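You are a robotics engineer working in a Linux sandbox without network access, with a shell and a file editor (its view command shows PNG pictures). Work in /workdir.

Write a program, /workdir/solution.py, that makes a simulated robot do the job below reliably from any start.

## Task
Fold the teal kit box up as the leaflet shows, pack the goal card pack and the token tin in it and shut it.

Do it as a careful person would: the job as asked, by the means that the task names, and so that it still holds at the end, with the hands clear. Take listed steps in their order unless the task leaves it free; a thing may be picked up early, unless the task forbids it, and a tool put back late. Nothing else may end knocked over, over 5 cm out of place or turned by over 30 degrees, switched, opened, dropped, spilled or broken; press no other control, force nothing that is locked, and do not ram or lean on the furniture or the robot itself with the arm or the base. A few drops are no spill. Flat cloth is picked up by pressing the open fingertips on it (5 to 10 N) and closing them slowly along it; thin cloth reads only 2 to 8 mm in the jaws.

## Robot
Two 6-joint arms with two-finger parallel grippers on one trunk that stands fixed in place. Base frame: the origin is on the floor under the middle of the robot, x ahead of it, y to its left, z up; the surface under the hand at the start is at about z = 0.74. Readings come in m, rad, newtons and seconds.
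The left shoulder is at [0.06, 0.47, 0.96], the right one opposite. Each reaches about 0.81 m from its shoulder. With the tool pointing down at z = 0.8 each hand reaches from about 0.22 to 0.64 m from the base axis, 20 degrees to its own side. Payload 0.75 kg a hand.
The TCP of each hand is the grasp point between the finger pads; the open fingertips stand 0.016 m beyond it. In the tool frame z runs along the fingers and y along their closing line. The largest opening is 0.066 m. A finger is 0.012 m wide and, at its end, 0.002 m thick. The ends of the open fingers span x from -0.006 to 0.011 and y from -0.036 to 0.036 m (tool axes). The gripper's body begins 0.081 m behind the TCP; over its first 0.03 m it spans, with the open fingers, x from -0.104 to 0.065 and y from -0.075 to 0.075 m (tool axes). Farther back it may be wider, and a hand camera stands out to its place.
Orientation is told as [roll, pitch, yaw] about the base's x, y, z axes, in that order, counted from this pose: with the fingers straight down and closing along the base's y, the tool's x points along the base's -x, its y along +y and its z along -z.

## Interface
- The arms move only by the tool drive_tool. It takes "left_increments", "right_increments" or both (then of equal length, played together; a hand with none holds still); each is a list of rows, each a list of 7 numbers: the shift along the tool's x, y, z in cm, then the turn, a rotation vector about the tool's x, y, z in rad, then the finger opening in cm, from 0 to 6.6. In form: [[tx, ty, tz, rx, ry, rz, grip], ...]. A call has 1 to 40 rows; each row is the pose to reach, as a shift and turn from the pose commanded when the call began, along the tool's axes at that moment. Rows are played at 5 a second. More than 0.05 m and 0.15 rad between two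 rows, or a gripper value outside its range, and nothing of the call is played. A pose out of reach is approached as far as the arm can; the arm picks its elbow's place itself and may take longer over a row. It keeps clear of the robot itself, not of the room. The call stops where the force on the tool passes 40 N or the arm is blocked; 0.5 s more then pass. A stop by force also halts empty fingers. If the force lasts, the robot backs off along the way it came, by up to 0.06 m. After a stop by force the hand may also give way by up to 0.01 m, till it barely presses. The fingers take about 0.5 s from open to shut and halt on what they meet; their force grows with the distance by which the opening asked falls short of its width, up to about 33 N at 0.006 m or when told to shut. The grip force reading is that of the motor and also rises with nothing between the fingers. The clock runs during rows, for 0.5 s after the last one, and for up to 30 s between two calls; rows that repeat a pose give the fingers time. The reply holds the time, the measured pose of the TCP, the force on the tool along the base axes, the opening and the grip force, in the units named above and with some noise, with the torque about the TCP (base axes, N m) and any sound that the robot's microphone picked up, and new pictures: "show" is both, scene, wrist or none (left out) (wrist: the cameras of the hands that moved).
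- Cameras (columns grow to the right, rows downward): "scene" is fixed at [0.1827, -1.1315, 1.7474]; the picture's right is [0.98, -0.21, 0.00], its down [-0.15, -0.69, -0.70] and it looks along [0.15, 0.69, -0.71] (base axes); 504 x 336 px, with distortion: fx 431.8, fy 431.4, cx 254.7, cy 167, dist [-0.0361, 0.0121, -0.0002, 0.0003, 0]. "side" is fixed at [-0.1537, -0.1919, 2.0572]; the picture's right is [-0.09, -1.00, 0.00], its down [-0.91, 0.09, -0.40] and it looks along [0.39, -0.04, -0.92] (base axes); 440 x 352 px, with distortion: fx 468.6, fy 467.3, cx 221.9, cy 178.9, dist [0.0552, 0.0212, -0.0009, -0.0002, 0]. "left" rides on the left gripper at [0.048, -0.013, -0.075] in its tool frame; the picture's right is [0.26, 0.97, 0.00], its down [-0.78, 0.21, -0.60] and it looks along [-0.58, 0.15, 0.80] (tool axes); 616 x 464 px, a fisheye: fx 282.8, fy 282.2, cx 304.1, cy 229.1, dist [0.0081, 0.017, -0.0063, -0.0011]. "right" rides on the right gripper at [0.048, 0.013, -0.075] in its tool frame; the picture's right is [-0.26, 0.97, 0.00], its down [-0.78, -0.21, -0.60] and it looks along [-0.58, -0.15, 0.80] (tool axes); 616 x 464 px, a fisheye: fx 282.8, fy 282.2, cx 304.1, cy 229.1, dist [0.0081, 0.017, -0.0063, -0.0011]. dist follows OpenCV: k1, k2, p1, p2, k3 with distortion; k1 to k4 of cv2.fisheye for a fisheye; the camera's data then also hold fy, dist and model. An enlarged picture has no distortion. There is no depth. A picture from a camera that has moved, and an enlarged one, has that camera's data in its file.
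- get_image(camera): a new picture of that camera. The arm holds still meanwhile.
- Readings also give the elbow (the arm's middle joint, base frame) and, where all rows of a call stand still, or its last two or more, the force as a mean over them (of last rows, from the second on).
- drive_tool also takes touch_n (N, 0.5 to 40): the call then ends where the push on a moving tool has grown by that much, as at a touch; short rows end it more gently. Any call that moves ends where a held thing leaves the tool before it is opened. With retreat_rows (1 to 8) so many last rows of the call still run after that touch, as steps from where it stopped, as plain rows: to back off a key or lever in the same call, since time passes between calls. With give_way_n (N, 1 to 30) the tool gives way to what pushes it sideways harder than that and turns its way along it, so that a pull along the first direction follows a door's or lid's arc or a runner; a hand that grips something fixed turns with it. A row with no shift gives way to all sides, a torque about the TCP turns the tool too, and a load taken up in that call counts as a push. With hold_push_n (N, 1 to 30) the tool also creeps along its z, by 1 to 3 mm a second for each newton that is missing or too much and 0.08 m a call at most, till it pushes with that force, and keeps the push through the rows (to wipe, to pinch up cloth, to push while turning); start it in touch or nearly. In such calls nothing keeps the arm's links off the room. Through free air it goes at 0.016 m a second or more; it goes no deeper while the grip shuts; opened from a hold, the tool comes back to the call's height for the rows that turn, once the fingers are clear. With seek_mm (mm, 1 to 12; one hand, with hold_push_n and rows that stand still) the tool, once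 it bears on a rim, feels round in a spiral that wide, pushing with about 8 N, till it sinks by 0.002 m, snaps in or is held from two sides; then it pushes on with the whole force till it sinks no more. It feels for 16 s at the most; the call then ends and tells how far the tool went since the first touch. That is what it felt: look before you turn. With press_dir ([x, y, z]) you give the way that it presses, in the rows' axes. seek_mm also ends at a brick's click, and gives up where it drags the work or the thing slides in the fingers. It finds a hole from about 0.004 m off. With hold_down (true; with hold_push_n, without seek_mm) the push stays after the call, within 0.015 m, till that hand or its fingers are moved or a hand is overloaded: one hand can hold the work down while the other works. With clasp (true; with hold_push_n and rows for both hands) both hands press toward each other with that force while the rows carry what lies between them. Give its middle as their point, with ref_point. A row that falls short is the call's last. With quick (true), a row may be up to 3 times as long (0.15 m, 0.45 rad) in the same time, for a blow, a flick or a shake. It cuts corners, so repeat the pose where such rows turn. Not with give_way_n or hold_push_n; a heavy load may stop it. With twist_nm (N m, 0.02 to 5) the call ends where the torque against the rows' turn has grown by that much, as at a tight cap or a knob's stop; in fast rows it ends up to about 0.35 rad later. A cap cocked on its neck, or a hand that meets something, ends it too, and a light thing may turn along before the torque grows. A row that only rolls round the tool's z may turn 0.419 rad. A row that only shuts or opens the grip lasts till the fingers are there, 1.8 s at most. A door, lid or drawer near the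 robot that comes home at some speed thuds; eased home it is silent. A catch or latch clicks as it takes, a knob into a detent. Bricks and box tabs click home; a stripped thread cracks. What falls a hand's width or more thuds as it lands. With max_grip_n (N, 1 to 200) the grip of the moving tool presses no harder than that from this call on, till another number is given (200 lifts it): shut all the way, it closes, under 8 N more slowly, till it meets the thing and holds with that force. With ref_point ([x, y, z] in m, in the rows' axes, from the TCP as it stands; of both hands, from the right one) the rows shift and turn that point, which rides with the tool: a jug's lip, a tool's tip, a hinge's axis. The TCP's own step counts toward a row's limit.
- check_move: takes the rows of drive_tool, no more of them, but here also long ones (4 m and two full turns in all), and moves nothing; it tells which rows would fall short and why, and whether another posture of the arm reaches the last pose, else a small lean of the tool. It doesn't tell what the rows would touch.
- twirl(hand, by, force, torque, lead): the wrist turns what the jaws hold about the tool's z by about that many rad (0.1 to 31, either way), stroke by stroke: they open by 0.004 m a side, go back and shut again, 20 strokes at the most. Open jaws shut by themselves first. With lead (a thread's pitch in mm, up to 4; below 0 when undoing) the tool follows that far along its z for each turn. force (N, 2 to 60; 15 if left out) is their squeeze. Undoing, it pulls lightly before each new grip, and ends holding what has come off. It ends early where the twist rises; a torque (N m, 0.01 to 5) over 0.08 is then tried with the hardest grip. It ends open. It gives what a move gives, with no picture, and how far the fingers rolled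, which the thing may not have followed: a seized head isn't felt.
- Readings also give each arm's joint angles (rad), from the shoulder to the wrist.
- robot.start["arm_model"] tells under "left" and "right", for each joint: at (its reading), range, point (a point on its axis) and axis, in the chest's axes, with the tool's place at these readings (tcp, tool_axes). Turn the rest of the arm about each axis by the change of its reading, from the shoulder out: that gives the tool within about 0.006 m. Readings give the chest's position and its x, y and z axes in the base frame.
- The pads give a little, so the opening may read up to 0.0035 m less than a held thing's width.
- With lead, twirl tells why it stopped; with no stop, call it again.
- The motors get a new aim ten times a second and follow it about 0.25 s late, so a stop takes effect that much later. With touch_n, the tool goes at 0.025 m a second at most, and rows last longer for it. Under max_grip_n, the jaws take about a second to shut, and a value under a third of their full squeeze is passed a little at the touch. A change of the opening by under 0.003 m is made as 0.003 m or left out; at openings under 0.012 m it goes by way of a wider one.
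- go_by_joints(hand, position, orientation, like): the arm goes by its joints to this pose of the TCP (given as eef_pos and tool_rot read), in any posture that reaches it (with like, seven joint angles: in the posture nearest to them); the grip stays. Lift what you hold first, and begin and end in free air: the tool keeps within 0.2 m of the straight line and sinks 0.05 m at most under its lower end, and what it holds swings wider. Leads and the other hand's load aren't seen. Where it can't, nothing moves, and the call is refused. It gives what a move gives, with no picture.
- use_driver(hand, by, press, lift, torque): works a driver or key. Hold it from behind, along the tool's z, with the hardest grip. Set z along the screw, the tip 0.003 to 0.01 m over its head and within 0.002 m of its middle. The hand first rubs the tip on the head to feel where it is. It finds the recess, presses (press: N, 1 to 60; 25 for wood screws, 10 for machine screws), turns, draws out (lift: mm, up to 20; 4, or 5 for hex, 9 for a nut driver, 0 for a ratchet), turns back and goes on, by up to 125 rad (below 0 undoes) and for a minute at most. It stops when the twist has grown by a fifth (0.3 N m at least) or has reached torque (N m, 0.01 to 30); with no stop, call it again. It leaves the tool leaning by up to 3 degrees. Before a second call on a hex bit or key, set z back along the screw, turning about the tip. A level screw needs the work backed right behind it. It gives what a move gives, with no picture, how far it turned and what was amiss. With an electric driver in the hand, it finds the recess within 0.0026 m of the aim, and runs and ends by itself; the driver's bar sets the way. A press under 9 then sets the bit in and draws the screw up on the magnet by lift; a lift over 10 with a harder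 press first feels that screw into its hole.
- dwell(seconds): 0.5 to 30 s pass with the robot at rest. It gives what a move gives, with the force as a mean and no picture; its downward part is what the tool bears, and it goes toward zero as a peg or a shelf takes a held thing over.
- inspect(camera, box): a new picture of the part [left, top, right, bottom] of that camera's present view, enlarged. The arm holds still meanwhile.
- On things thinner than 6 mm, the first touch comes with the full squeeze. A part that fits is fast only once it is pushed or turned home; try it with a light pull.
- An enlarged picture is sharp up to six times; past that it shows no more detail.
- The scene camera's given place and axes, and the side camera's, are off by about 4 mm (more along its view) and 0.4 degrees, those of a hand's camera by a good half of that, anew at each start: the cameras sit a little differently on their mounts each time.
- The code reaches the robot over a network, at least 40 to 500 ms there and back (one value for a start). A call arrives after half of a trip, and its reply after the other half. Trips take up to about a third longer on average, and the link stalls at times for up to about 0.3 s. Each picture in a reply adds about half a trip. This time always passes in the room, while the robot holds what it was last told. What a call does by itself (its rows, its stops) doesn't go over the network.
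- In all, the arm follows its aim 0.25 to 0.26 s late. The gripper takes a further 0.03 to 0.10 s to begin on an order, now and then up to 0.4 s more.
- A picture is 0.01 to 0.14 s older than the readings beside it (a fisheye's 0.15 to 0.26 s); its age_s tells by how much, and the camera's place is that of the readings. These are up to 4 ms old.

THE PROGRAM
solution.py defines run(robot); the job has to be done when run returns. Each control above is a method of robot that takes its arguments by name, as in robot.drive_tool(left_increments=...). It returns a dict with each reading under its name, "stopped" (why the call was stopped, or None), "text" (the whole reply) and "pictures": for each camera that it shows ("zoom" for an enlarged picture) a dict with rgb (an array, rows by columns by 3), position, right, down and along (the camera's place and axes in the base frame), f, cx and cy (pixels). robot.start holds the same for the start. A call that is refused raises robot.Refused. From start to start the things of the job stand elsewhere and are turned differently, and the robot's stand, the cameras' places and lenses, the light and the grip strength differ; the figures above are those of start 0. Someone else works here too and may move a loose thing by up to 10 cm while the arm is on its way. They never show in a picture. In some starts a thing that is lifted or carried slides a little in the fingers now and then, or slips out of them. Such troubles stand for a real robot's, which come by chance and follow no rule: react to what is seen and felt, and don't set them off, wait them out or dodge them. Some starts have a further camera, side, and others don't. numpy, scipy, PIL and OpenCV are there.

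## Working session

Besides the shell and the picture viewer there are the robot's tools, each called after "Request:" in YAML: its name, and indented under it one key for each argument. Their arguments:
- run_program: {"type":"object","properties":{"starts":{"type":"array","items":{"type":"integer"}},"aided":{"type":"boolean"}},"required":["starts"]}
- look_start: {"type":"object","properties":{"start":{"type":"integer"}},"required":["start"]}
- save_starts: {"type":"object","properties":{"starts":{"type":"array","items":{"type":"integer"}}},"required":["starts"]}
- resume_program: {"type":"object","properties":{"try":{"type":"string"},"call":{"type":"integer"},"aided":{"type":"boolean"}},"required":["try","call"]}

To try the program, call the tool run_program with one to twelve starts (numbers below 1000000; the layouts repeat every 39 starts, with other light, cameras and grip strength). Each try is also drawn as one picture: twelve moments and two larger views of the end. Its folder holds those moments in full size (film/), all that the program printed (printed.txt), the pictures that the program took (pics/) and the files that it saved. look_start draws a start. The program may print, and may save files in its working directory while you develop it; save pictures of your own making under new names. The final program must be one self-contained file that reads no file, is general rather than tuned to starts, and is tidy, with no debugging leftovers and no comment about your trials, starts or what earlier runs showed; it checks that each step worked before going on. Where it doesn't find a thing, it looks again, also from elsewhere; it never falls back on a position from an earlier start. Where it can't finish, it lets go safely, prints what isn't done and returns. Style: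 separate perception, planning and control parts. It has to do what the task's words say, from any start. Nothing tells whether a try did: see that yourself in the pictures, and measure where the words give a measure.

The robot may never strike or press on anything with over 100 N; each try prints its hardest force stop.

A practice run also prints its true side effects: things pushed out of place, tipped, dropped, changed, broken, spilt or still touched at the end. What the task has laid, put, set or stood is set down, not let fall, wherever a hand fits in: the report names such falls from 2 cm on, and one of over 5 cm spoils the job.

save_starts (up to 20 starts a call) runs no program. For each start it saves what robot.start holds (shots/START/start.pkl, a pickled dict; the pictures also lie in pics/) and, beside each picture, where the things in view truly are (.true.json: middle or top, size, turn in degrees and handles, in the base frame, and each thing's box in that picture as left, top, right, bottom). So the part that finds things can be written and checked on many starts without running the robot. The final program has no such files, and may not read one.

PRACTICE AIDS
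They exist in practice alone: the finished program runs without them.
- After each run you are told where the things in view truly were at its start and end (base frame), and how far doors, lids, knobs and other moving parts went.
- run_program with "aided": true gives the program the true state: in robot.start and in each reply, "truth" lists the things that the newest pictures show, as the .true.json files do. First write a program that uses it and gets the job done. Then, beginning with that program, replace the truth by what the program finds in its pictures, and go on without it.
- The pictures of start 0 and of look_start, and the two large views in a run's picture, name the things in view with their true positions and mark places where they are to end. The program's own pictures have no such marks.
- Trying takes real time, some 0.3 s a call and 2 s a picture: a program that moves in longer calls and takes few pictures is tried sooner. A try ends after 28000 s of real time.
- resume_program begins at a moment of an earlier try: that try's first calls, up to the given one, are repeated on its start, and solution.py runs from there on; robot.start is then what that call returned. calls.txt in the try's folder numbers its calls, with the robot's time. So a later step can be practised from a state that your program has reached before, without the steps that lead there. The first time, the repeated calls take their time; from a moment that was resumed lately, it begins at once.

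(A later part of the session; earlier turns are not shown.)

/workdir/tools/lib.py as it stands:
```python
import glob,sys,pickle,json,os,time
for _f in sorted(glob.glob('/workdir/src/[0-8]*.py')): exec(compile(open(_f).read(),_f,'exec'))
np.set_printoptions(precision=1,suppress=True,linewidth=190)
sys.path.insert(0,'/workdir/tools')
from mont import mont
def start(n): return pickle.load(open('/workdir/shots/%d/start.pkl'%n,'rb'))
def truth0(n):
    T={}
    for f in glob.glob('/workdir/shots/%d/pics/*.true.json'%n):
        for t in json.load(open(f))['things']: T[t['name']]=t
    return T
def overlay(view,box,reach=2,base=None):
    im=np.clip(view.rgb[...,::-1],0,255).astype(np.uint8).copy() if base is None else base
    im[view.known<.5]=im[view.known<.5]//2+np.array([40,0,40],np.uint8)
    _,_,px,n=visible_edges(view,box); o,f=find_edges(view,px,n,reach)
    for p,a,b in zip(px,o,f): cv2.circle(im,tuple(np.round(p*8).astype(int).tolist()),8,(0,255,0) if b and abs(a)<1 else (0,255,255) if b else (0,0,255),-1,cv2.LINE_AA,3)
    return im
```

View /workdir/view/a.png

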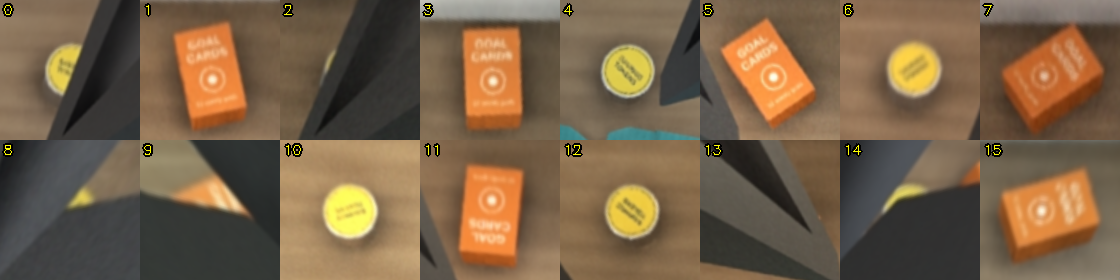

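```bash
cd /workdir; for r in 031 033 034 035; do echo "== $r"; tail -1 runs/${r}_start0/solution.py; sed 's/ F\[[^]]*\]//g; s/ l \[[^]]*\] e\[[^]]*\]//; s/  */ /g; s/res \[[^]]*\]//' runs/${r}_start0/out.txt | cut -c1-150 | grep -v '^mark\|^resume'; done
```

```text
== 031
    front1(b); b.mark('f1'); front2(b); b.mark('f2')
rocked r [ -1.6 -204.7 69.4] e[-1.6 0.3 -0.6] fw=-1.2 wt=0.5 iw=0.6 rfe=74.1 lfe=74.5 rs=80.7? box 0 5 28 y3 t13
in r [ -0.4 -139.5 28.4] e[-0.4 1.5 0.4] fw=-1.2 wt=0.5 iw=0.6 rfe=74.1 lfe=74.5 rs=80.7? box 0 5 29 y3 t14
rest r [ 0.5 -139.3 28.6] e[0.5 1.7 0.6] fw=-0.5 wt=0.5 iw=0.6 rfe=74.0 lfe=74.5 rs=80.7? box 1 3 18 y3 t8
pinch 1.8 r [ -1.9 -138.6 29.5] e[-1.9 2.4 1.5] fw=8.7 wt=10.6 iw=11.0 rfe=73.7 lfe=74.1 rs=80.7? box 2 4 4 y2 t2
(8, 28, 16) r [ -0.6 -132.1 27.3] e[-0.6 -0.4 0.6] fw=5.0 wt=14.7 iw=31.0 rfe=73.7 lfe=74.1 rs=80.7? box 5 5 2 y1 t0
(3, 50, 20) r [ 1.4 -122.8 28.3] e[1.4 1.6 0.6] fw=0.4 wt=13.5 iw=57.3 rfe=73.7 lfe=74.1 rs=80.7? box 7 7 2 y1 t0
(2, 75, 22) r [ 0.4 -112.2 29.5] e[0.4 0.9 0.7] fw=0.2 wt=11.5 iw=85.7 rfe=73.7 lfe=74.1 rs=80.7 box 6 6 2 y1 t0
(2, 95, 22) r [ -0.7 -103.9 25.2] e[-0.7 0.5 -1.4] fw=0.0 wt=10.1 iw=107.6 rfe=73.7 lfe=74.1 rs=80.7 box 5 6 2 y1 t0
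top r [ -0.7 -103.9 25.2] e[-0.7 0.5 -1.4] fw=0.0 wt=10.1 iw=107.7 rfe=73.7 lfe=74.1 rs=80.7 box 5 6 2 y1 t0
open r [ -0.6 -128.6 25.1] e[-0.6 0.4 0.2] fw=0.0 wt=1.3 iw=54.1 rfe=73.7 lfe=74.1 rs=80.7? box 0 6 2 y3 t0
free r [ -1.4 -153.6 64.1] e[-1.4 0.4 -0.8] fw=0.0 wt=1.3 iw=54.1 rfe=73.7 lfe=74.1 rs=80.7? box 0 6 2 y3 t0
start r [ 1.3 -182.8 23.1] e[1.3 1. 1.5] fw=0.0 wt=1.3 iw=54.1 rfe=73.7 lfe=74.1 rs=80.7 box 2 -2 1 y3 t0
(3, 65, 10) w46  r [ 0.1 -141.5 32.3] e[0.1 5.9 4.7] fw=-0.0 wt=3.7 iw=91.1 rfe=73.7 lfe=74.1 rs=80.7 box 2 -2 1 y3 t0
(20, 70, 15) w46  r [ -6.5 -123. 38. ] e[-6.5 5.1 -0.2] fw=0.1 wt=1.0 iw=54.2 rfe=73.7 lfe=74.1 rs=80.7 box 2 -2 1 y3 t0
(40, 70, 17) w46  r [ -2.7 -108.7 43.1] e[-2.7 -0.5 -2.9] fw=2.8 wt=3.8 iw=74.8 rfe=73.7 lfe=74.1 rs=80.7 box 2 -2 1 y3 t0
(58, 70, 20) w46  r [ 3.6 -95.6 42.3] e[ 3.6 -6.7 -4.3] fw=3.7 wt=6.9 iw=97.4 rfe=73.7 lfe=74.1 rs=80.7 box 2 -2 1 y3 t0
(70, 70, 24) w46  r [ 3.6 -83.9 38. ] e[ 3.6 -8.5 -5.3] fw=5.7 wt=9.5 iw=118.6 rfe=73.7 lfe=74.1 rs=80.7 box 2 -2 1 y3 t0
(78, 72, 32) w41  r [ 5. -75.3 31.1] e[ 5. -10.3 -5.9] fw=4.3 wt=9.7 iw=139.4 rfe=78.2 lfe=78.2 rs=80.7 box 2 -2 1 y3 t0
(83, 74, 42) w34  r [-10.4 -51.9 31.3] e[-10.4 8. -1. ] fw=0.7 wt=0.0 iw=72.0 rfe=74.3 lfe=74.6 rs=80.7 box 2 -2 1 y3 t0
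(86, 76, 54) w31  r [ -4. -53. 28.8] e[-4. 6.6 1.9] fw=0.7 wt=0.0 iw=70.4 rfe=74.1 lfe=74.5 rs=80.7 box 2 -2 1 y3 t0
(88, 80, 64) w26  r [ -5.1 -51.6 25.1] e[-5.1 9.3 2.6] fw=0.7 wt=0.0 iw=70.4 rfe=74.1 lfe=74.5 rs=80.7 box 2 -2 1 y3 t0
(89, 84, 74) w20  r [ -6.2 -53.1 21.7] e[-6.2 10.3 2.3] fw=0.7 wt=0.0 iw=70.4 rfe=74.1 lfe=74.5 rs=80.7 box 2 -2 1 y3 t0
(90, 86, 83) w14  r [-10.6 -52.3 20.1] e[-10.6 13.3 2.4] fw=0.7 wt=0.0 iw=70.4 rfe=74.1 lfe=74.5 rs=80.7 box 3 -2 1 y3 t0
squeezed 0.0 21.9 r [-11.1 -53.2 19. ] e[-11.1 14. 2.6] fw=0.7 wt=0.0 iw=70.4 rfe=74.1 lfe=74.5 rs=80.7 box 3 -3 1 y3 t0
open r [ 0.7 -65.1 18.3] e[0.7 2.1 1.9] fw=0.7 wt=0.0 iw=70.4 rfe=74.1 lfe=74.5 rs=80.7 box 3 -3 1 y3 t0
done r [ 1.4 -65.6 99.5] e[1.4 1.7 3. ] fw=0.7 wt=0.0 iw=70.4 rfe=74.1 lfe=74.5 rs=80.7 box 3 -3 2 y3 t0
== 033
    front2(b); b.mark('f2'); front3(b); b.mark('f4')
rocked r [ -1. -174.2 69.9] e[-1. 0.8 -0.1] fw=0.0 wt=1.3 iw=54.1 rfe=73.7 lfe=74.1 rs=80.7? box 0 4 29 y3 t14
in r [ 0.4 -96.8 19.4] e[0.4 1.2 1.4] fw=0.0 wt=1.3 iw=54.1 rfe=73.7 lfe=74.1 rs=80.7? box 0 5 32 y3 t15
held r [ 0.4 -97.5 16.4] e[ 0.4 0.5 -1.6] fw=20.5 wt=1.3 iw=54.0 rfe=73.7 lfe=74.1 rs=80.7 box 1 -1 6 y3 t3
up 45 w66  r [ -1.4 -94.1 18.4] e[-1.4 0.1 -2.8] fw=30.5 wt=1.3 iw=54.0 rfe=73.7 lfe=74.1 rs=80.7 box 0 0 4 y2 t2
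up 60 w66  r [ -0.7 -88.1 23.4] e[-0.7 0.3 -2.9] fw=50.8 wt=1.3 iw=54.0 rfe=77.1 lfe=77.9 rs=77.4 box 0 0 2 y2 t1
up 75 w66  r [ -1. -79.7 28.7] e[-1. 1.6 -1.1] fw=71.1 wt=1.3 iw=54.0 rfe=83.5 lfe=83.9 rs=75.1 box 0 1 2 y2 t1
up 88 w66  r [ -3.2 -70.8 33.3] e[-3.2 3.8 2.1] fw=90.2 wt=1.3 iw=54.0 rfe=89.8 lfe=89.8 rs=75.1 box 0 1 1 y2 t0
over w58  r [ -2. -54.2 59.8] e[-2. 4. 3.3] fw=93.6 wt=1.3 iw=54.0 rfe=103.4 lfe=105.0 rs=75.0 box 0 1 1 y2 t0
(0, 60, 30) w46  r [ -1. -57.6 49.5] e[-1. 2.5 1.1] fw=89.7 wt=1.3 iw=55.5 rfe=89.5 lfe=89.5 rs=74.6 box -1 2 1 y1 t0
(3, 75, 30) w42  r [ -1. -57.8 46.5] e[-1. 0.3 2.2] fw=89.7 wt=2.9 iw=68.3 rfe=89.5 lfe=89.5 rs=74.8 box -1 2 1 y1 t0
40 w31.0 f12.0 r [ 0.1 -57. 42.6] e[0.1 2. 2.6] fw=90.0 wt=3.0 iw=86.9 rfe=89.6 lfe=89.6 rs=76.1 ls=76.2 box -1 2 1 y1 t0
34 w29.5 f2.5 r [ 0.1 -56.2 41.3] e[0.1 2.8 7.3] fw=90.9 wt=8.1 iw=90.3 rfe=91.4 lfe=91.4 rs=77.7 ls=77.7 box -1 2 1 y1 t0
28 w27.7 f0.9 r [ 0.3 -57.1 40. ] e[ 0.3 2.9 12. ] fw=90.8 wt=10.7 iw=95.0 rfe=91.4 lfe=91.4 rs=78.9 ls=78.9 box 0 2 1 y1 t0
22 w26.6 f3.1 r [ 1.1 -56.8 37.8] e[ 1.1 5.2 15.8] fw=90.8 wt=13.9 iw=101.4 rfe=91.4 lfe=91.4 rs=80.4 ls=80.4 box 0 2 1 y1 t0
17 w26.8 f4.2 r [ 1.4 -57. 34.7] e[ 1.4 8. 17.7] fw=90.8 wt=16.3 iw=104.9 rfe=91.4 lfe=91.4 rs=81.3 ls=81.3 box 0 2 1 y1 t0
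13 w27.1 f4.3 r [ 1.6 -56.5 32.4] e[ 1.6 11.5 19.4] fw=90.7 wt=20.1 iw=107.6 rfe=91.4 lfe=91.4 rs=82.3 ls=82.3 box 0 2 1 y1 t0
squeeze 10 w24.0 f8.3 r [ 1.4 -58.2 26.9] e[ 1.4 9.8 13.9] fw=90.6 wt=28.0 iw=112.4 rfe=91.3 lfe=91.3 rs=84.1 ls=84.1 box 0 2 1 y1 t0
squeeze 20 w18.7 f17.0 r [ 0.8 -61.6 21.7] e[0.8 6.4 8.7] fw=89.5 wt=37.6 iw=117.4 rfe=89.5 lfe=89.5 rs=85.7 ls=85.7 box 0 2 1 y1 t0
open w30.6 f0.6 r [ 0. -62.3 17.3] e[0. 5.7 4.3] fw=89.0 wt=36.4 iw=115.7 rfe=89.4 lfe=89.4 rs=86.8 ls=86.8 box 0 2 1 y1 t0
done w30.4 f0.2 r [ 0.6 -67.7 94.2] e[0.6 0.3 1.2] fw=50.5 wt=19.8 iw=66.8 rfe=79.5 lfe=80.9 rs=80.6 ls=82.4 box 0 5 2 y2 t0
== 034
    front4(b); b.mark('f6')
squeeze 20 w24.0 f18.6 r [ 1.9 -58.3 28.3] e[ 1.9 9.7 15.3] fw=90.3 wt=22.8 iw=115.0 rfe=90.5 lfe=90.5 rs=83.8 ls=83.8 box 0 2 1 y1 t0
ease w30.8 f3.8 r [ -8. -56.3 11. ] e[-8. 11.7 -2. ] fw=89.5 wt=25.3 iw=117.8 rfe=89.5 lfe=89.5 rs=84.6 ls=84.6 box -1 2 1 y1 t0
squeeze 25 w19.1 f19.2 r [ -8.7 -61.7 3.9] e[-8.7 6.3 -9.1] fw=90.4 wt=36.3 iw=125.0 rfe=89.8 lfe=89.8 rs=86.3 ls=86.3 box -1 1 1 y2 t0
ease w25.7 f1.6 r [ -8.7 -61.7 3.9] e[-8.7 6.3 -9.1] fw=90.3 wt=32.5 iw=124.1 rfe=89.7 lfe=89.7 rs=86.5 ls=86.6 box -1 1 1 y2 t0
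squeeze 33 w9.7 f32.5 r [ -8.3 -67.2 1.6] e[ -8.3 0.8 -11.4] fw=90.7 wt=54.2 iw=122.9 rfe=90.0 lfe=90.0 rs=87.2 ls=87.2 box -1 0 1 y2 t0
ease w16.3 f0.6 r [ -9.3 -66. 1.6] e[ -9.3 2. -11.4] fw=90.4 wt=49.6 iw=120.9 rfe=89.8 lfe=89.8 rs=87.3 ls=87.3 box -1 0 1 y2 t0
squeeze 33 w8.1 f32.7 r [ -9. -68.1 1.1] e[ -9. -0.1 -11.9] fw=90.6 wt=58.0 iw=121.2 rfe=89.9 lfe=89.9 rs=87.5 ls=87.5 box -1 1 1 y2 t0
ease w14.3 f0.9 r [ -8.8 -66.1 1.6] e[ -8.8 1.9 -11.4] fw=90.3 wt=52.3 iw=120.0 rfe=89.8 lfe=89.8 rs=87.5 ls=87.5 box -1 1 1 y2 t0
squeeze w8.1 f33.2 r [ -9.5 -67.2 1.1] e[ -9.5 0.8 -11.9] fw=90.6 wt=58.0 iw=121.2 rfe=89.9 lfe=89.9 rs=87.6 ls=87.6 box 0 1 1 y2 t0
down w8.1 f32.9 r [ -9.5 -67.2 1.1] e[ -9.5 0.8 -11.9] fw=90.6 wt=58.3 iw=121.0 rfe=89.9 lfe=89.9 rs=87.6 ls=87.6 box 0 1 1 y2 t0
open w30.6 f1.2 r [ -7.5 -65.9 3.4] e[-7.5 2.1 -9.6] fw=89.0 wt=47.3 iw=112.9 rfe=89.5 lfe=89.5 rs=87.4 ls=87.5 box 0 1 1 y2 t0
done w30.1 f0.1 r [ -0. -68. 94.3] e[-0. -0. 1.3] fw=50.6 wt=31.4 iw=72.5 rfe=79.5 lfe=80.9 rs=80.6 ls=82.4 box 0 1 2 y3 t0
== 035
    front5(b); b.mark('f7')
leant w8.4 f23.5 r [ -8.6 -68.8 3.4] e[ 0.4 -0.8 -2.6] fw=90.6 wt=58.6 iw=120.7 rfe=89.9 lfe=89.9 rs=87.6 ls=87.6 box 0 1 2 y3 t0
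above w8.4 f23.7 r [ -8.9 -68.5 3.5] e[ 0.1 -0.5 -2.5] fw=90.6 wt=59.0 iw=120.4 rfe=89.9? lfe=89.9 rs=87.6 ls=87.6 box 0 1 2 y3 t0
6 w8.4 f22.8 r [ -9. -68.5 3.2] e[ 0. -0.5 -2.8] fw=90.6 wt=59.4 iw=120.0 rfe=89.9? lfe=90.0 rs=87.7 ls=87.7 box 0 1 2 y3 t1
grip 12 w8.4 f23.0 r [ -8.1 -69.2 3.2] e[ 0.9 -1.2 -2.8] fw=90.6 wt=59.7 iw=119.7 rfe=89.9? lfe=90.0 rs=87.7 ls=87.7 box 0 1 2 y3 t1
12 w8.4 f23.0 r [ -8.1 -69.2 3.2] e[ 0.9 -1.2 -2.8] fw=90.6 wt=59.9 iw=119.5 rfe=89.9? lfe=90.0 rs=87.7 ls=87.7 box 0 0 2 y3 t1
ease w12.3 f0.1 r [-10. -68. 3.2] e[-1. -0. -2.8] fw=89.7 wt=70.7 iw=106.4 rfe=89.9? lfe=89.6 rs=88.2 ls=88.2 box 0 0 2 y3 t0
grip 20 w8.4 f23.5 r [ -9.8 -69.4 2.9] e[-0.8 -1.4 -3.1] fw=89.9 wt=71.9 iw=108.3 rfe=89.9? lfe=89.6 rs=88.3 ls=88.3 box -1 0 2 y3 t0
!! 330.6 None ["left hand out of reach, approached as far as the arm can: row 1 (row 1: the arm would meet the robot's body; short by 0.004 m and 0.01
20 w8.4 f23.3 r [ -9.2 -68.8 3.8] e[-0.2 -0.8 -2.2] fw=89.9 wt=72.1 iw=108.2 rfe=89.9? lfe=89.6 rs=88.3 ls=88.3 box -1 0 2 y3 t0
open w30.4 f0.1 r [ -9.4 -69.6 4.5] e[-0.4 -1.6 -1.5] fw=89.4 wt=81.0 iw=98.0 rfe=89.9? lfe=89.5 rs=88.6 ls=88.6 box -1 1 2 y3 t0
off w30.4 f0.1 r [ -9.5 -69.7 3.7] e[-0.5 -1.7 -2.3] fw=89.4 wt=80.9 iw=98.0 rfe=89.9? lfe=89.5 rs=88.6 ls=88.6 box -1 -1 2 y4 t0
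done w30.4 f0.1 r [ -7.1 -67.9 91.6] e[1.9 0.1 1.6] fw=89.4 wt=80.9 iw=98.0 rfe=89.9? lfe=89.5 rs=88.6 ls=88.6 box -1 -1 2 y4 t0
```

```bash
cd /workdir && ls -la . src dev tools && cat src/00_head.py src/10_models.py src/12_hand.py
```

```text
.:
total 44
drwxr-xr-x 10 agent agent 4096 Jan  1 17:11 .
drwxr-xr-x 22 root  root  4096 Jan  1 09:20 ..
drwxr-xr-x  3 agent agent 4096 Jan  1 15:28 dev
drwxr-xr-x  2 agent agent 4096 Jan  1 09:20 pics
drwxr-xr-x 56 agent agent 4096 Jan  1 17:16 runs
drwxr-xr-x 22 agent agent 4096 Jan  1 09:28 shots
-rw-r--r--  1 agent agent 1631 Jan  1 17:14 solution.py
drwxr-xr-x  2 agent agent 4096 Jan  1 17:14 src
drwxr-xr-x  3 agent agent 4096 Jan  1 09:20 start0
drwxr-xr-x  3 agent agent 4096 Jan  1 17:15 tools
drwxr-xr-x  2 agent agent 4096 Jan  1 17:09 view

dev:
total 192
drwxr-xr-x  3 agent agent   4096 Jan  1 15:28 .
drwxr-xr-x 10 agent agent   4096 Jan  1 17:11 ..
drwxr-xr-x  2 agent agent   4096 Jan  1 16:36 __pycache__
-rw-r--r--  1 agent agent   2643 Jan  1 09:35 arm0.py
-rw-r--r--  1 agent agent   5406 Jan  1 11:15 arm1.py
-rw-r--r--  1 agent agent   7793 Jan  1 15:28 arm2.py
-rw-r--r--  1 agent agent   2180 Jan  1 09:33 base.py
-rw-r--r--  1 agent agent    916 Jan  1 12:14 chain.py
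-rw-r--r--  1 agent agent   3125 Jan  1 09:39 flatfit.py
-rw-r--r--  1 agent agent   3516 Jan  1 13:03 model.py
-rw-r--r--  1 agent agent 116351 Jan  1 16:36 state.pkl
-rw-r--r--  1 agent agent  23801 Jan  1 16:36 steps.py
-rw-r--r--  1 agent agent   3089 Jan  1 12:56 steps_old.py

src:
total 56
drwxr-xr-x  2 agent agent 4096 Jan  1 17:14 .
drwxr-xr-x 10 agent agent 4096 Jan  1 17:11 ..
-rw-r--r--  1 agent agent 2174 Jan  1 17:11 00_head.py
-rw-r--r--  1 agent agent 8348 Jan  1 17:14 10_models.py
-rw-r--r--  1 agent agent  734 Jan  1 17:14 12_hand.py
-rw-r--r--  1 agent agent 4053 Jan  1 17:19 20_camera.py
-rw-r--r--  1 agent agent 7168 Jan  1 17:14 22_tracker.py
-rw-r--r--  1 agent agent 2265 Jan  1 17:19 24_calib.py
-rw-r--r--  1 agent agent 3349 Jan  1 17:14 30_mover.py
-rw-r--r--  1 agent agent 6404 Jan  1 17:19 50_control.py

tools:
total 56
drwxr-xr-x  3 agent agent 4096 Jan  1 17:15 .
drwxr-xr-x 10 agent agent 4096 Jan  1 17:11 ..
drwxr-xr-x  2 agent agent 4096 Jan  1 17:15 __pycache__
-rw-r--r--  1 agent agent  937 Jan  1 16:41 an4.py
-rw-r--r--  1 agent agent 1542 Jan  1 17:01 an4b.py
-rw-r--r--  1 agent agent  910 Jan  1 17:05 corner.py
-rw-r--r--  1 agent agent 2948 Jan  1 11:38 dry.py
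-rw-r--r--  1 agent agent 1273 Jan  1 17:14 fake.py
-rw-r--r--  1 agent agent 2450 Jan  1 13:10 holder.py
-rwxr-xr-x  1 agent agent   89 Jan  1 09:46 last.sh
-rw-r--r--  1 agent agent  737 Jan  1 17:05 lay.py
-rw-r--r--  1 agent agent  950 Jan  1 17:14 lib.py
-rw-r--r--  1 agent agent  862 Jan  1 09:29 mont.py
-rw-r--r--  1 agent agent 1453 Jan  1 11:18 top.py
"""Fold the teal kit box, pack the card pack and the token tin in it, and shut it.

Lengths are in mm, angles in degrees (joint angles in rad), forces in N.
Box frame: the origin lies on the table under the middle of the box floor, v points
to the lid, u to the far side (to the right, seen from the box's front) and z up.
"""
from collections import namedtuple
from itertools import product

import cv2
import numpy as np
from scipy.ndimage import map_coordinates
from scipy.optimize import least_squares
from scipy.spatial.transform import Rotation

LEFT, RIGHT = "left", "right"
HANDS = (LEFT, RIGHT)
OTHER = {LEFT: RIGHT, RIGHT: LEFT}
DEG = np.pi / 180
TABLE = 740.0
UP = np.array([0.0, 0.0, 1.0])
TOOL_DOWN = np.diag([-1.0, 1.0, -1.0])


class Trouble(Exception):
    """A step did not work."""


class Stopped(Trouble):
    """The robot ended a move early."""


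def vec(*values):
    return np.array(values, float)


def sin(degrees):
    return np.sin(degrees * DEG)


def cos(degrees):
    return np.cos(degrees * DEG)


def wrap(degrees, period=360):
    return (degrees + period / 2) % period - period / 2


def rotation(vector):
    return cv2.Rodrigues(np.array(vector, float))[0]


def rotation_vector(matrix):
    return Rotation.from_matrix(matrix).as_rotvec()


def about(axis, degrees):
    """Rotation about the x (0), y (1) or z (2) axis; an array of angles gives a stack."""
    c, s = cos(np.asarray(degrees, float)), sin(np.asarray(degrees, float))
    i, j = (axis + 1) % 3, (axis + 2) % 3
    matrix = np.zeros(c.shape + (3, 3))
    matrix[..., axis, axis] = 1
    matrix[..., i, i] = matrix[..., j, j] = c
    matrix[..., j, i], matrix[..., i, j] = s, -s
    return matrix


def attitude(heading=0, pitch=0, roll=0):
    """Tool axes: pitch points the fingers along the heading, roll to its left."""
    return about(2, heading) @ about(0, roll) @ about(1, -pitch) @ TOOL_DOWN


def leaning(heading, by, toward):
    """Tool axes with the wrist leant by an angle toward a compass direction."""
    return rotation(vec(-sin(toward), cos(toward), 0) * by * DEG) @ attitude(heading)


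def length(vectors):
    return np.linalg.norm(vectors, axis=-1)


# ======================================================================================
# Models: the box, the things to pack, the arms and the grippers
# ======================================================================================

CARD = 2.7
MID = CARD / 2
FLOOR_U, FLOOR_V, WALL, WALL_TOP = 84.0, 71.6, 43.1, 6.7
EAR_V, WING_U, LID_V, FLAP_V = 68.2, 79.6, 114.7, 247.6
SIDE_NAME = {1: "far", -1: "near"}
END_NAME = {1: "back", -1: "front"}

Panel = namedtuple("Panel", "parent hinge outward outline")


def make_panels():
    """The flat blank, parents first; outlines run counter-clockwise."""
    def mirrored(points):
        return [(-u, v) for u, v in points[::-1]]

    def both(points):
        return points + mirrored(points)

    panels = {
        "floor": Panel(None, None, None, both([(84, -71.6), (84, 71.6)])),
        "front wall": Panel("floor", (0, -71.6), (0, -1), both([(84, -114.7), (84, -71.6)])),
        "wall top": Panel("front wall", (0, -114.7), (0, -1), both([(81.5, -121.4), (81.5, -114.7)])),
        "inner wall": Panel("wall top", (0, -121.4), (0, -1), both(
            [(28, -162), (30, -164.7), (61, -164.7), (63, -162), (78.5, -162), (81.5, -121.4)])),
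        "back wall": Panel("floor", (0, 71.6), (0, 1), both([(84, 71.6), (84, 114.7)])),
        "lid": Panel("back wall", (0, 114.7), (0, 1), both([(79.7, 114.7), (79.7, 247.6)])),
        "flap": Panel("lid", (0, 247.6), (0, 1), both([(74.5, 247.6), (63, 282)])),
    }
    for s, name in SIDE_NAME.items():
        placed = list if s > 0 else mirrored
        side = name + " side"
        panels[side] = Panel("floor", (84 * s, 0), (s, 0), placed(
            [(84, -68.2), (127.2, -68.2), (127.2, 68.2), (84, 68.2)]))
        panels[name + " front ear"] = Panel(side, (0, -68.2), (0, -1), placed(
            [(86.8, -123.5), (115, -123.5), (125, -107), (125, -68.2), (86.8, -68.2)]))
        panels[name + " back ear"] = Panel(side, (0, 68.2), (0, 1), placed(
            [(86.8, 68.2), (125, 68.2), (125, 100), (115, 117.5), (86.8, 117.5)]))
        panels[name + " wing"] = Panel("lid", (79.6 * s, 0), (s, 0), placed(
            [(79.6, 120.5), (88, 123), (98, 131), (108, 144), (114.5, 158), (114.5, 227), (79.6, 240.5)]))
    return panels


PANELS = make_panels()
NAMES = list(PANELS)
HINGES = NAMES[1:]


def chain(name):
    """The hinges between the floor and a panel."""
    return [] if name == "floor" else chain(PANELS[name].parent) + [name]


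def hull_lines(outline):
    """Outward normals and offsets of an outline's convex hull."""
    hull = cv2.convexHull(np.array(outline, np.float32))[:, 0].astype(float)
    edge = np.roll(hull, -1, 0) - hull
    normal = np.c_[edge[:, 1], -edge[:, 0]] / length(edge)[:, None]
    return normal, (hull * normal).sum(1)


HULLS = [hull_lines(panel.outline) for panel in PANELS.values()]
CARRIES = np.array([[hinge in chain(name) for hinge in HINGES] for name in NAMES])


def outside_by(index, points):
    """How far points of a panel's plane lie outside its outline."""
    normal, offset = HULLS[index]
    return (points[..., :2] @ normal.T - offset).max(-1)


def crease_at(index, point):
    """The hinge on which a point of a panel's outline lies, or -1 on a cut edge."""
    for other, name in enumerate(NAMES):
        joined = PANELS[name].parent == NAMES[index] or PANELS[NAMES[index]].parent == name
        if joined and outside_by(other, point) < 0.5:
            return max(index, other) - 1
    return -1


def sample_panels(edge_step=4.0, face_step=13.0):
    """Rows of (panel, u, v, du, dv, hinge) along the outlines and of (panel, u, v) on the faces."""
    edges, faces = [], []
    for index, panel in enumerate(PANELS.values()):
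        outline = np.array(panel.outline, float)
        for a, b in zip(outline, np.roll(outline, -1, 0)):
            count = int(length(b - a) / edge_step)
            for i in range(count):
                point = a + (b - a) * (i + 0.5) / count
                edges.append((index, *point, *(b - a) / length(b - a), crease_at(index, point)))
        low, high = outline.min(0) + 3, outline.max(0) - 3
        grid = product(*(np.linspace(a, b, int((b - a) / face_step) + 2) for a, b in zip(low, high)))
        faces += [(index, *point) for point in grid if outside_by(index, np.array(point)) < -2.9]
    return np.array(edges), np.array(faces)


EDGE_SAMPLES, FACE_SAMPLES = sample_panels()


class Box:
    """Place (x, y, yaw) and hinge angles of the box."""

    def __init__(self, state=()):
        self.state = np.zeros(3 + len(HINGES))
        self.state[:len(state)] = state

    def __getitem__(self, hinge):
        return self.state[3 + HINGES.index(hinge)]

    def folded(self, angles):
        box = Box(self.state)
        for hinge, angle in angles.items():
            box.state[3 + HINGES.index(hinge)] = angle
        return box

    def moved(self, place):
        return Box(np.r_[place, self.state[3:]])

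    @property
    def place(self):
        return self.state[:3]

    @property
    def origin(self):
        return vec(*self.state[:2], TABLE)

    @property
    def axes(self):
        return about(2, self.state[2])

    def to_base(self, points):
        return np.asarray(points, float) @ self.axes.T + self.origin

    def to_box(self, points):
        return (np.asarray(points, float) - self.origin) @ self.axes

    def frames(self):
        """For each panel, the turn and shift from the flat blank to the base frame."""
        frames = {"floor": (self.axes, self.origin)}
        for name, angle in zip(HINGES, self.state[3:]):
            parent, hinge, outward, _ = PANELS[name]
            turn, shift = frames[parent]
            fold = rotation(vec(outward[1], -outward[0], 0) * angle * DEG)
            pivot = vec(*hinge, MID)
            frames[name] = turn @ fold, shift + turn @ (pivot - fold @ pivot)
        return tuple(map(np.array, zip(*frames.values())))

    def points(self, samples=FACE_SAMPLES):
        """Samples in the middle of the card, in the base frame."""
        turns, shifts = self.frames()
        index = samples[:, 0].astype(int)
        flat = np.c_[samples[:, 1:3], np.full(len(samples), MID)]
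        return np.einsum("nij,nj->ni", turns[index], flat) + shifts[index]


UPPER_ARM, FOREARM, HAND_LENGTH = np.hypot(59.5, 300.0), 300.0, 199.8
ELBOW_OFFSET = np.arctan2(59.5, 300.0)
JOINT_RANGE = np.array([(-175, 175), (-104, 70), (2, 178), (-175, 175), (-105, 126), (-175, 175)]) * DEG
JOINT_AXES = ((2, -1), (1, 1), (1, 1), (2, -1), (1, 1), (2, -1))
LINKS = np.array([(0, 0, 0), (59.5, 0, 300), (0, 0, 200), (0, 0, 100), (0, 0, 105), (0, 0, 94.8)])
SHOULDER = {LEFT: vec(60, 470, 960), RIGHT: vec(60, -470, 960)}


def forward(hand, joints):
    """TCP, tool axes, and a point on and the direction of each joint's axis."""
    point, axes, pivots, directions = SHOULDER[hand], np.eye(3), [], []
    for (axis, sign), link, angle in zip(JOINT_AXES, LINKS, joints):
        pivots.append(point)
        directions.append(sign * axes[:, axis])
        axes = axes @ about(axis, sign * angle / DEG)
        point = point + axes @ link
    return point, axes, np.array(pivots), np.array(directions)


def inverse(hand, tcp, axes):
    """Joint angles (elbow up, wrist unflipped) for one pose or a stack of poses."""
    wrist = tcp - HAND_LENGTH * axes[..., 2] - SHOULDER[hand]
    out, height = np.hypot(wrist[..., 0], wrist[..., 1]), wrist[..., 2]
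    bend = np.arccos(np.clip((out ** 2 + height ** 2 - UPPER_ARM ** 2 - FOREARM ** 2)
                             / (2 * UPPER_ARM * FOREARM), -1, 1))
    waist = -np.arctan2(wrist[..., 1], wrist[..., 0])
    upper = np.arctan2(out, height) - np.arctan2(FOREARM * np.sin(bend), UPPER_ARM + FOREARM * np.cos(bend))
    rest = about(1, -(upper + bend) / DEG) @ about(2, waist / DEG) @ axes
    return np.stack([waist, upper - ELBOW_OFFSET, bend + ELBOW_OFFSET,
                     -np.arctan2(rest[..., 1, 2], rest[..., 0, 2]),
                     np.arccos(np.clip(rest[..., 2, 2], -1, 1)),
                     -np.arctan2(rest[..., 2, 1], -rest[..., 2, 0])], -1)


def tool_pose(reply, hand):
    """The TCP and the tool axes as a reply reads them."""
    axes = Rotation.from_euler("xyz", reply[hand + "_tool_rot"]).as_matrix() @ TOOL_DOWN
    return 1000 * np.array(reply[hand + "_eef_pos"]), axes


OPEN = 66.0


def frustum(first, second):
    """Corners of two rectangles (x0, x1, y0, y1, z) in tool axes."""
    return np.array([(x, y, z) for x0, x1, y0, y1, z in (first, second) for x in (x0, x1) for y in (y0, y1)], float)


FINGER = frustum((-3, 9, 0, 2, 16), (-26, 30, 6, 25, -48))
GRIPPER_BODY = np.vstack([
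    frustum((-15, 21, -75, 75, -74), (-15, 21, -75, 75, -98)),
    frustum((43, 65, -24, 24, -70), (20, 65, -24, 24, -92)),
    frustum((-110, -95, -25, 25, -97), (-110, -40, -25, 25, -137)),
    frustum((-33, 33, -33, 33, -150), (-33, 33, -33, 33, -220))])


def fingers(opening):
    """Corner points of the two fingers in tool axes."""
    return [(FINGER + vec(0, opening / 2, 0)) * (1, s, 1) for s in (1, -1)]
```

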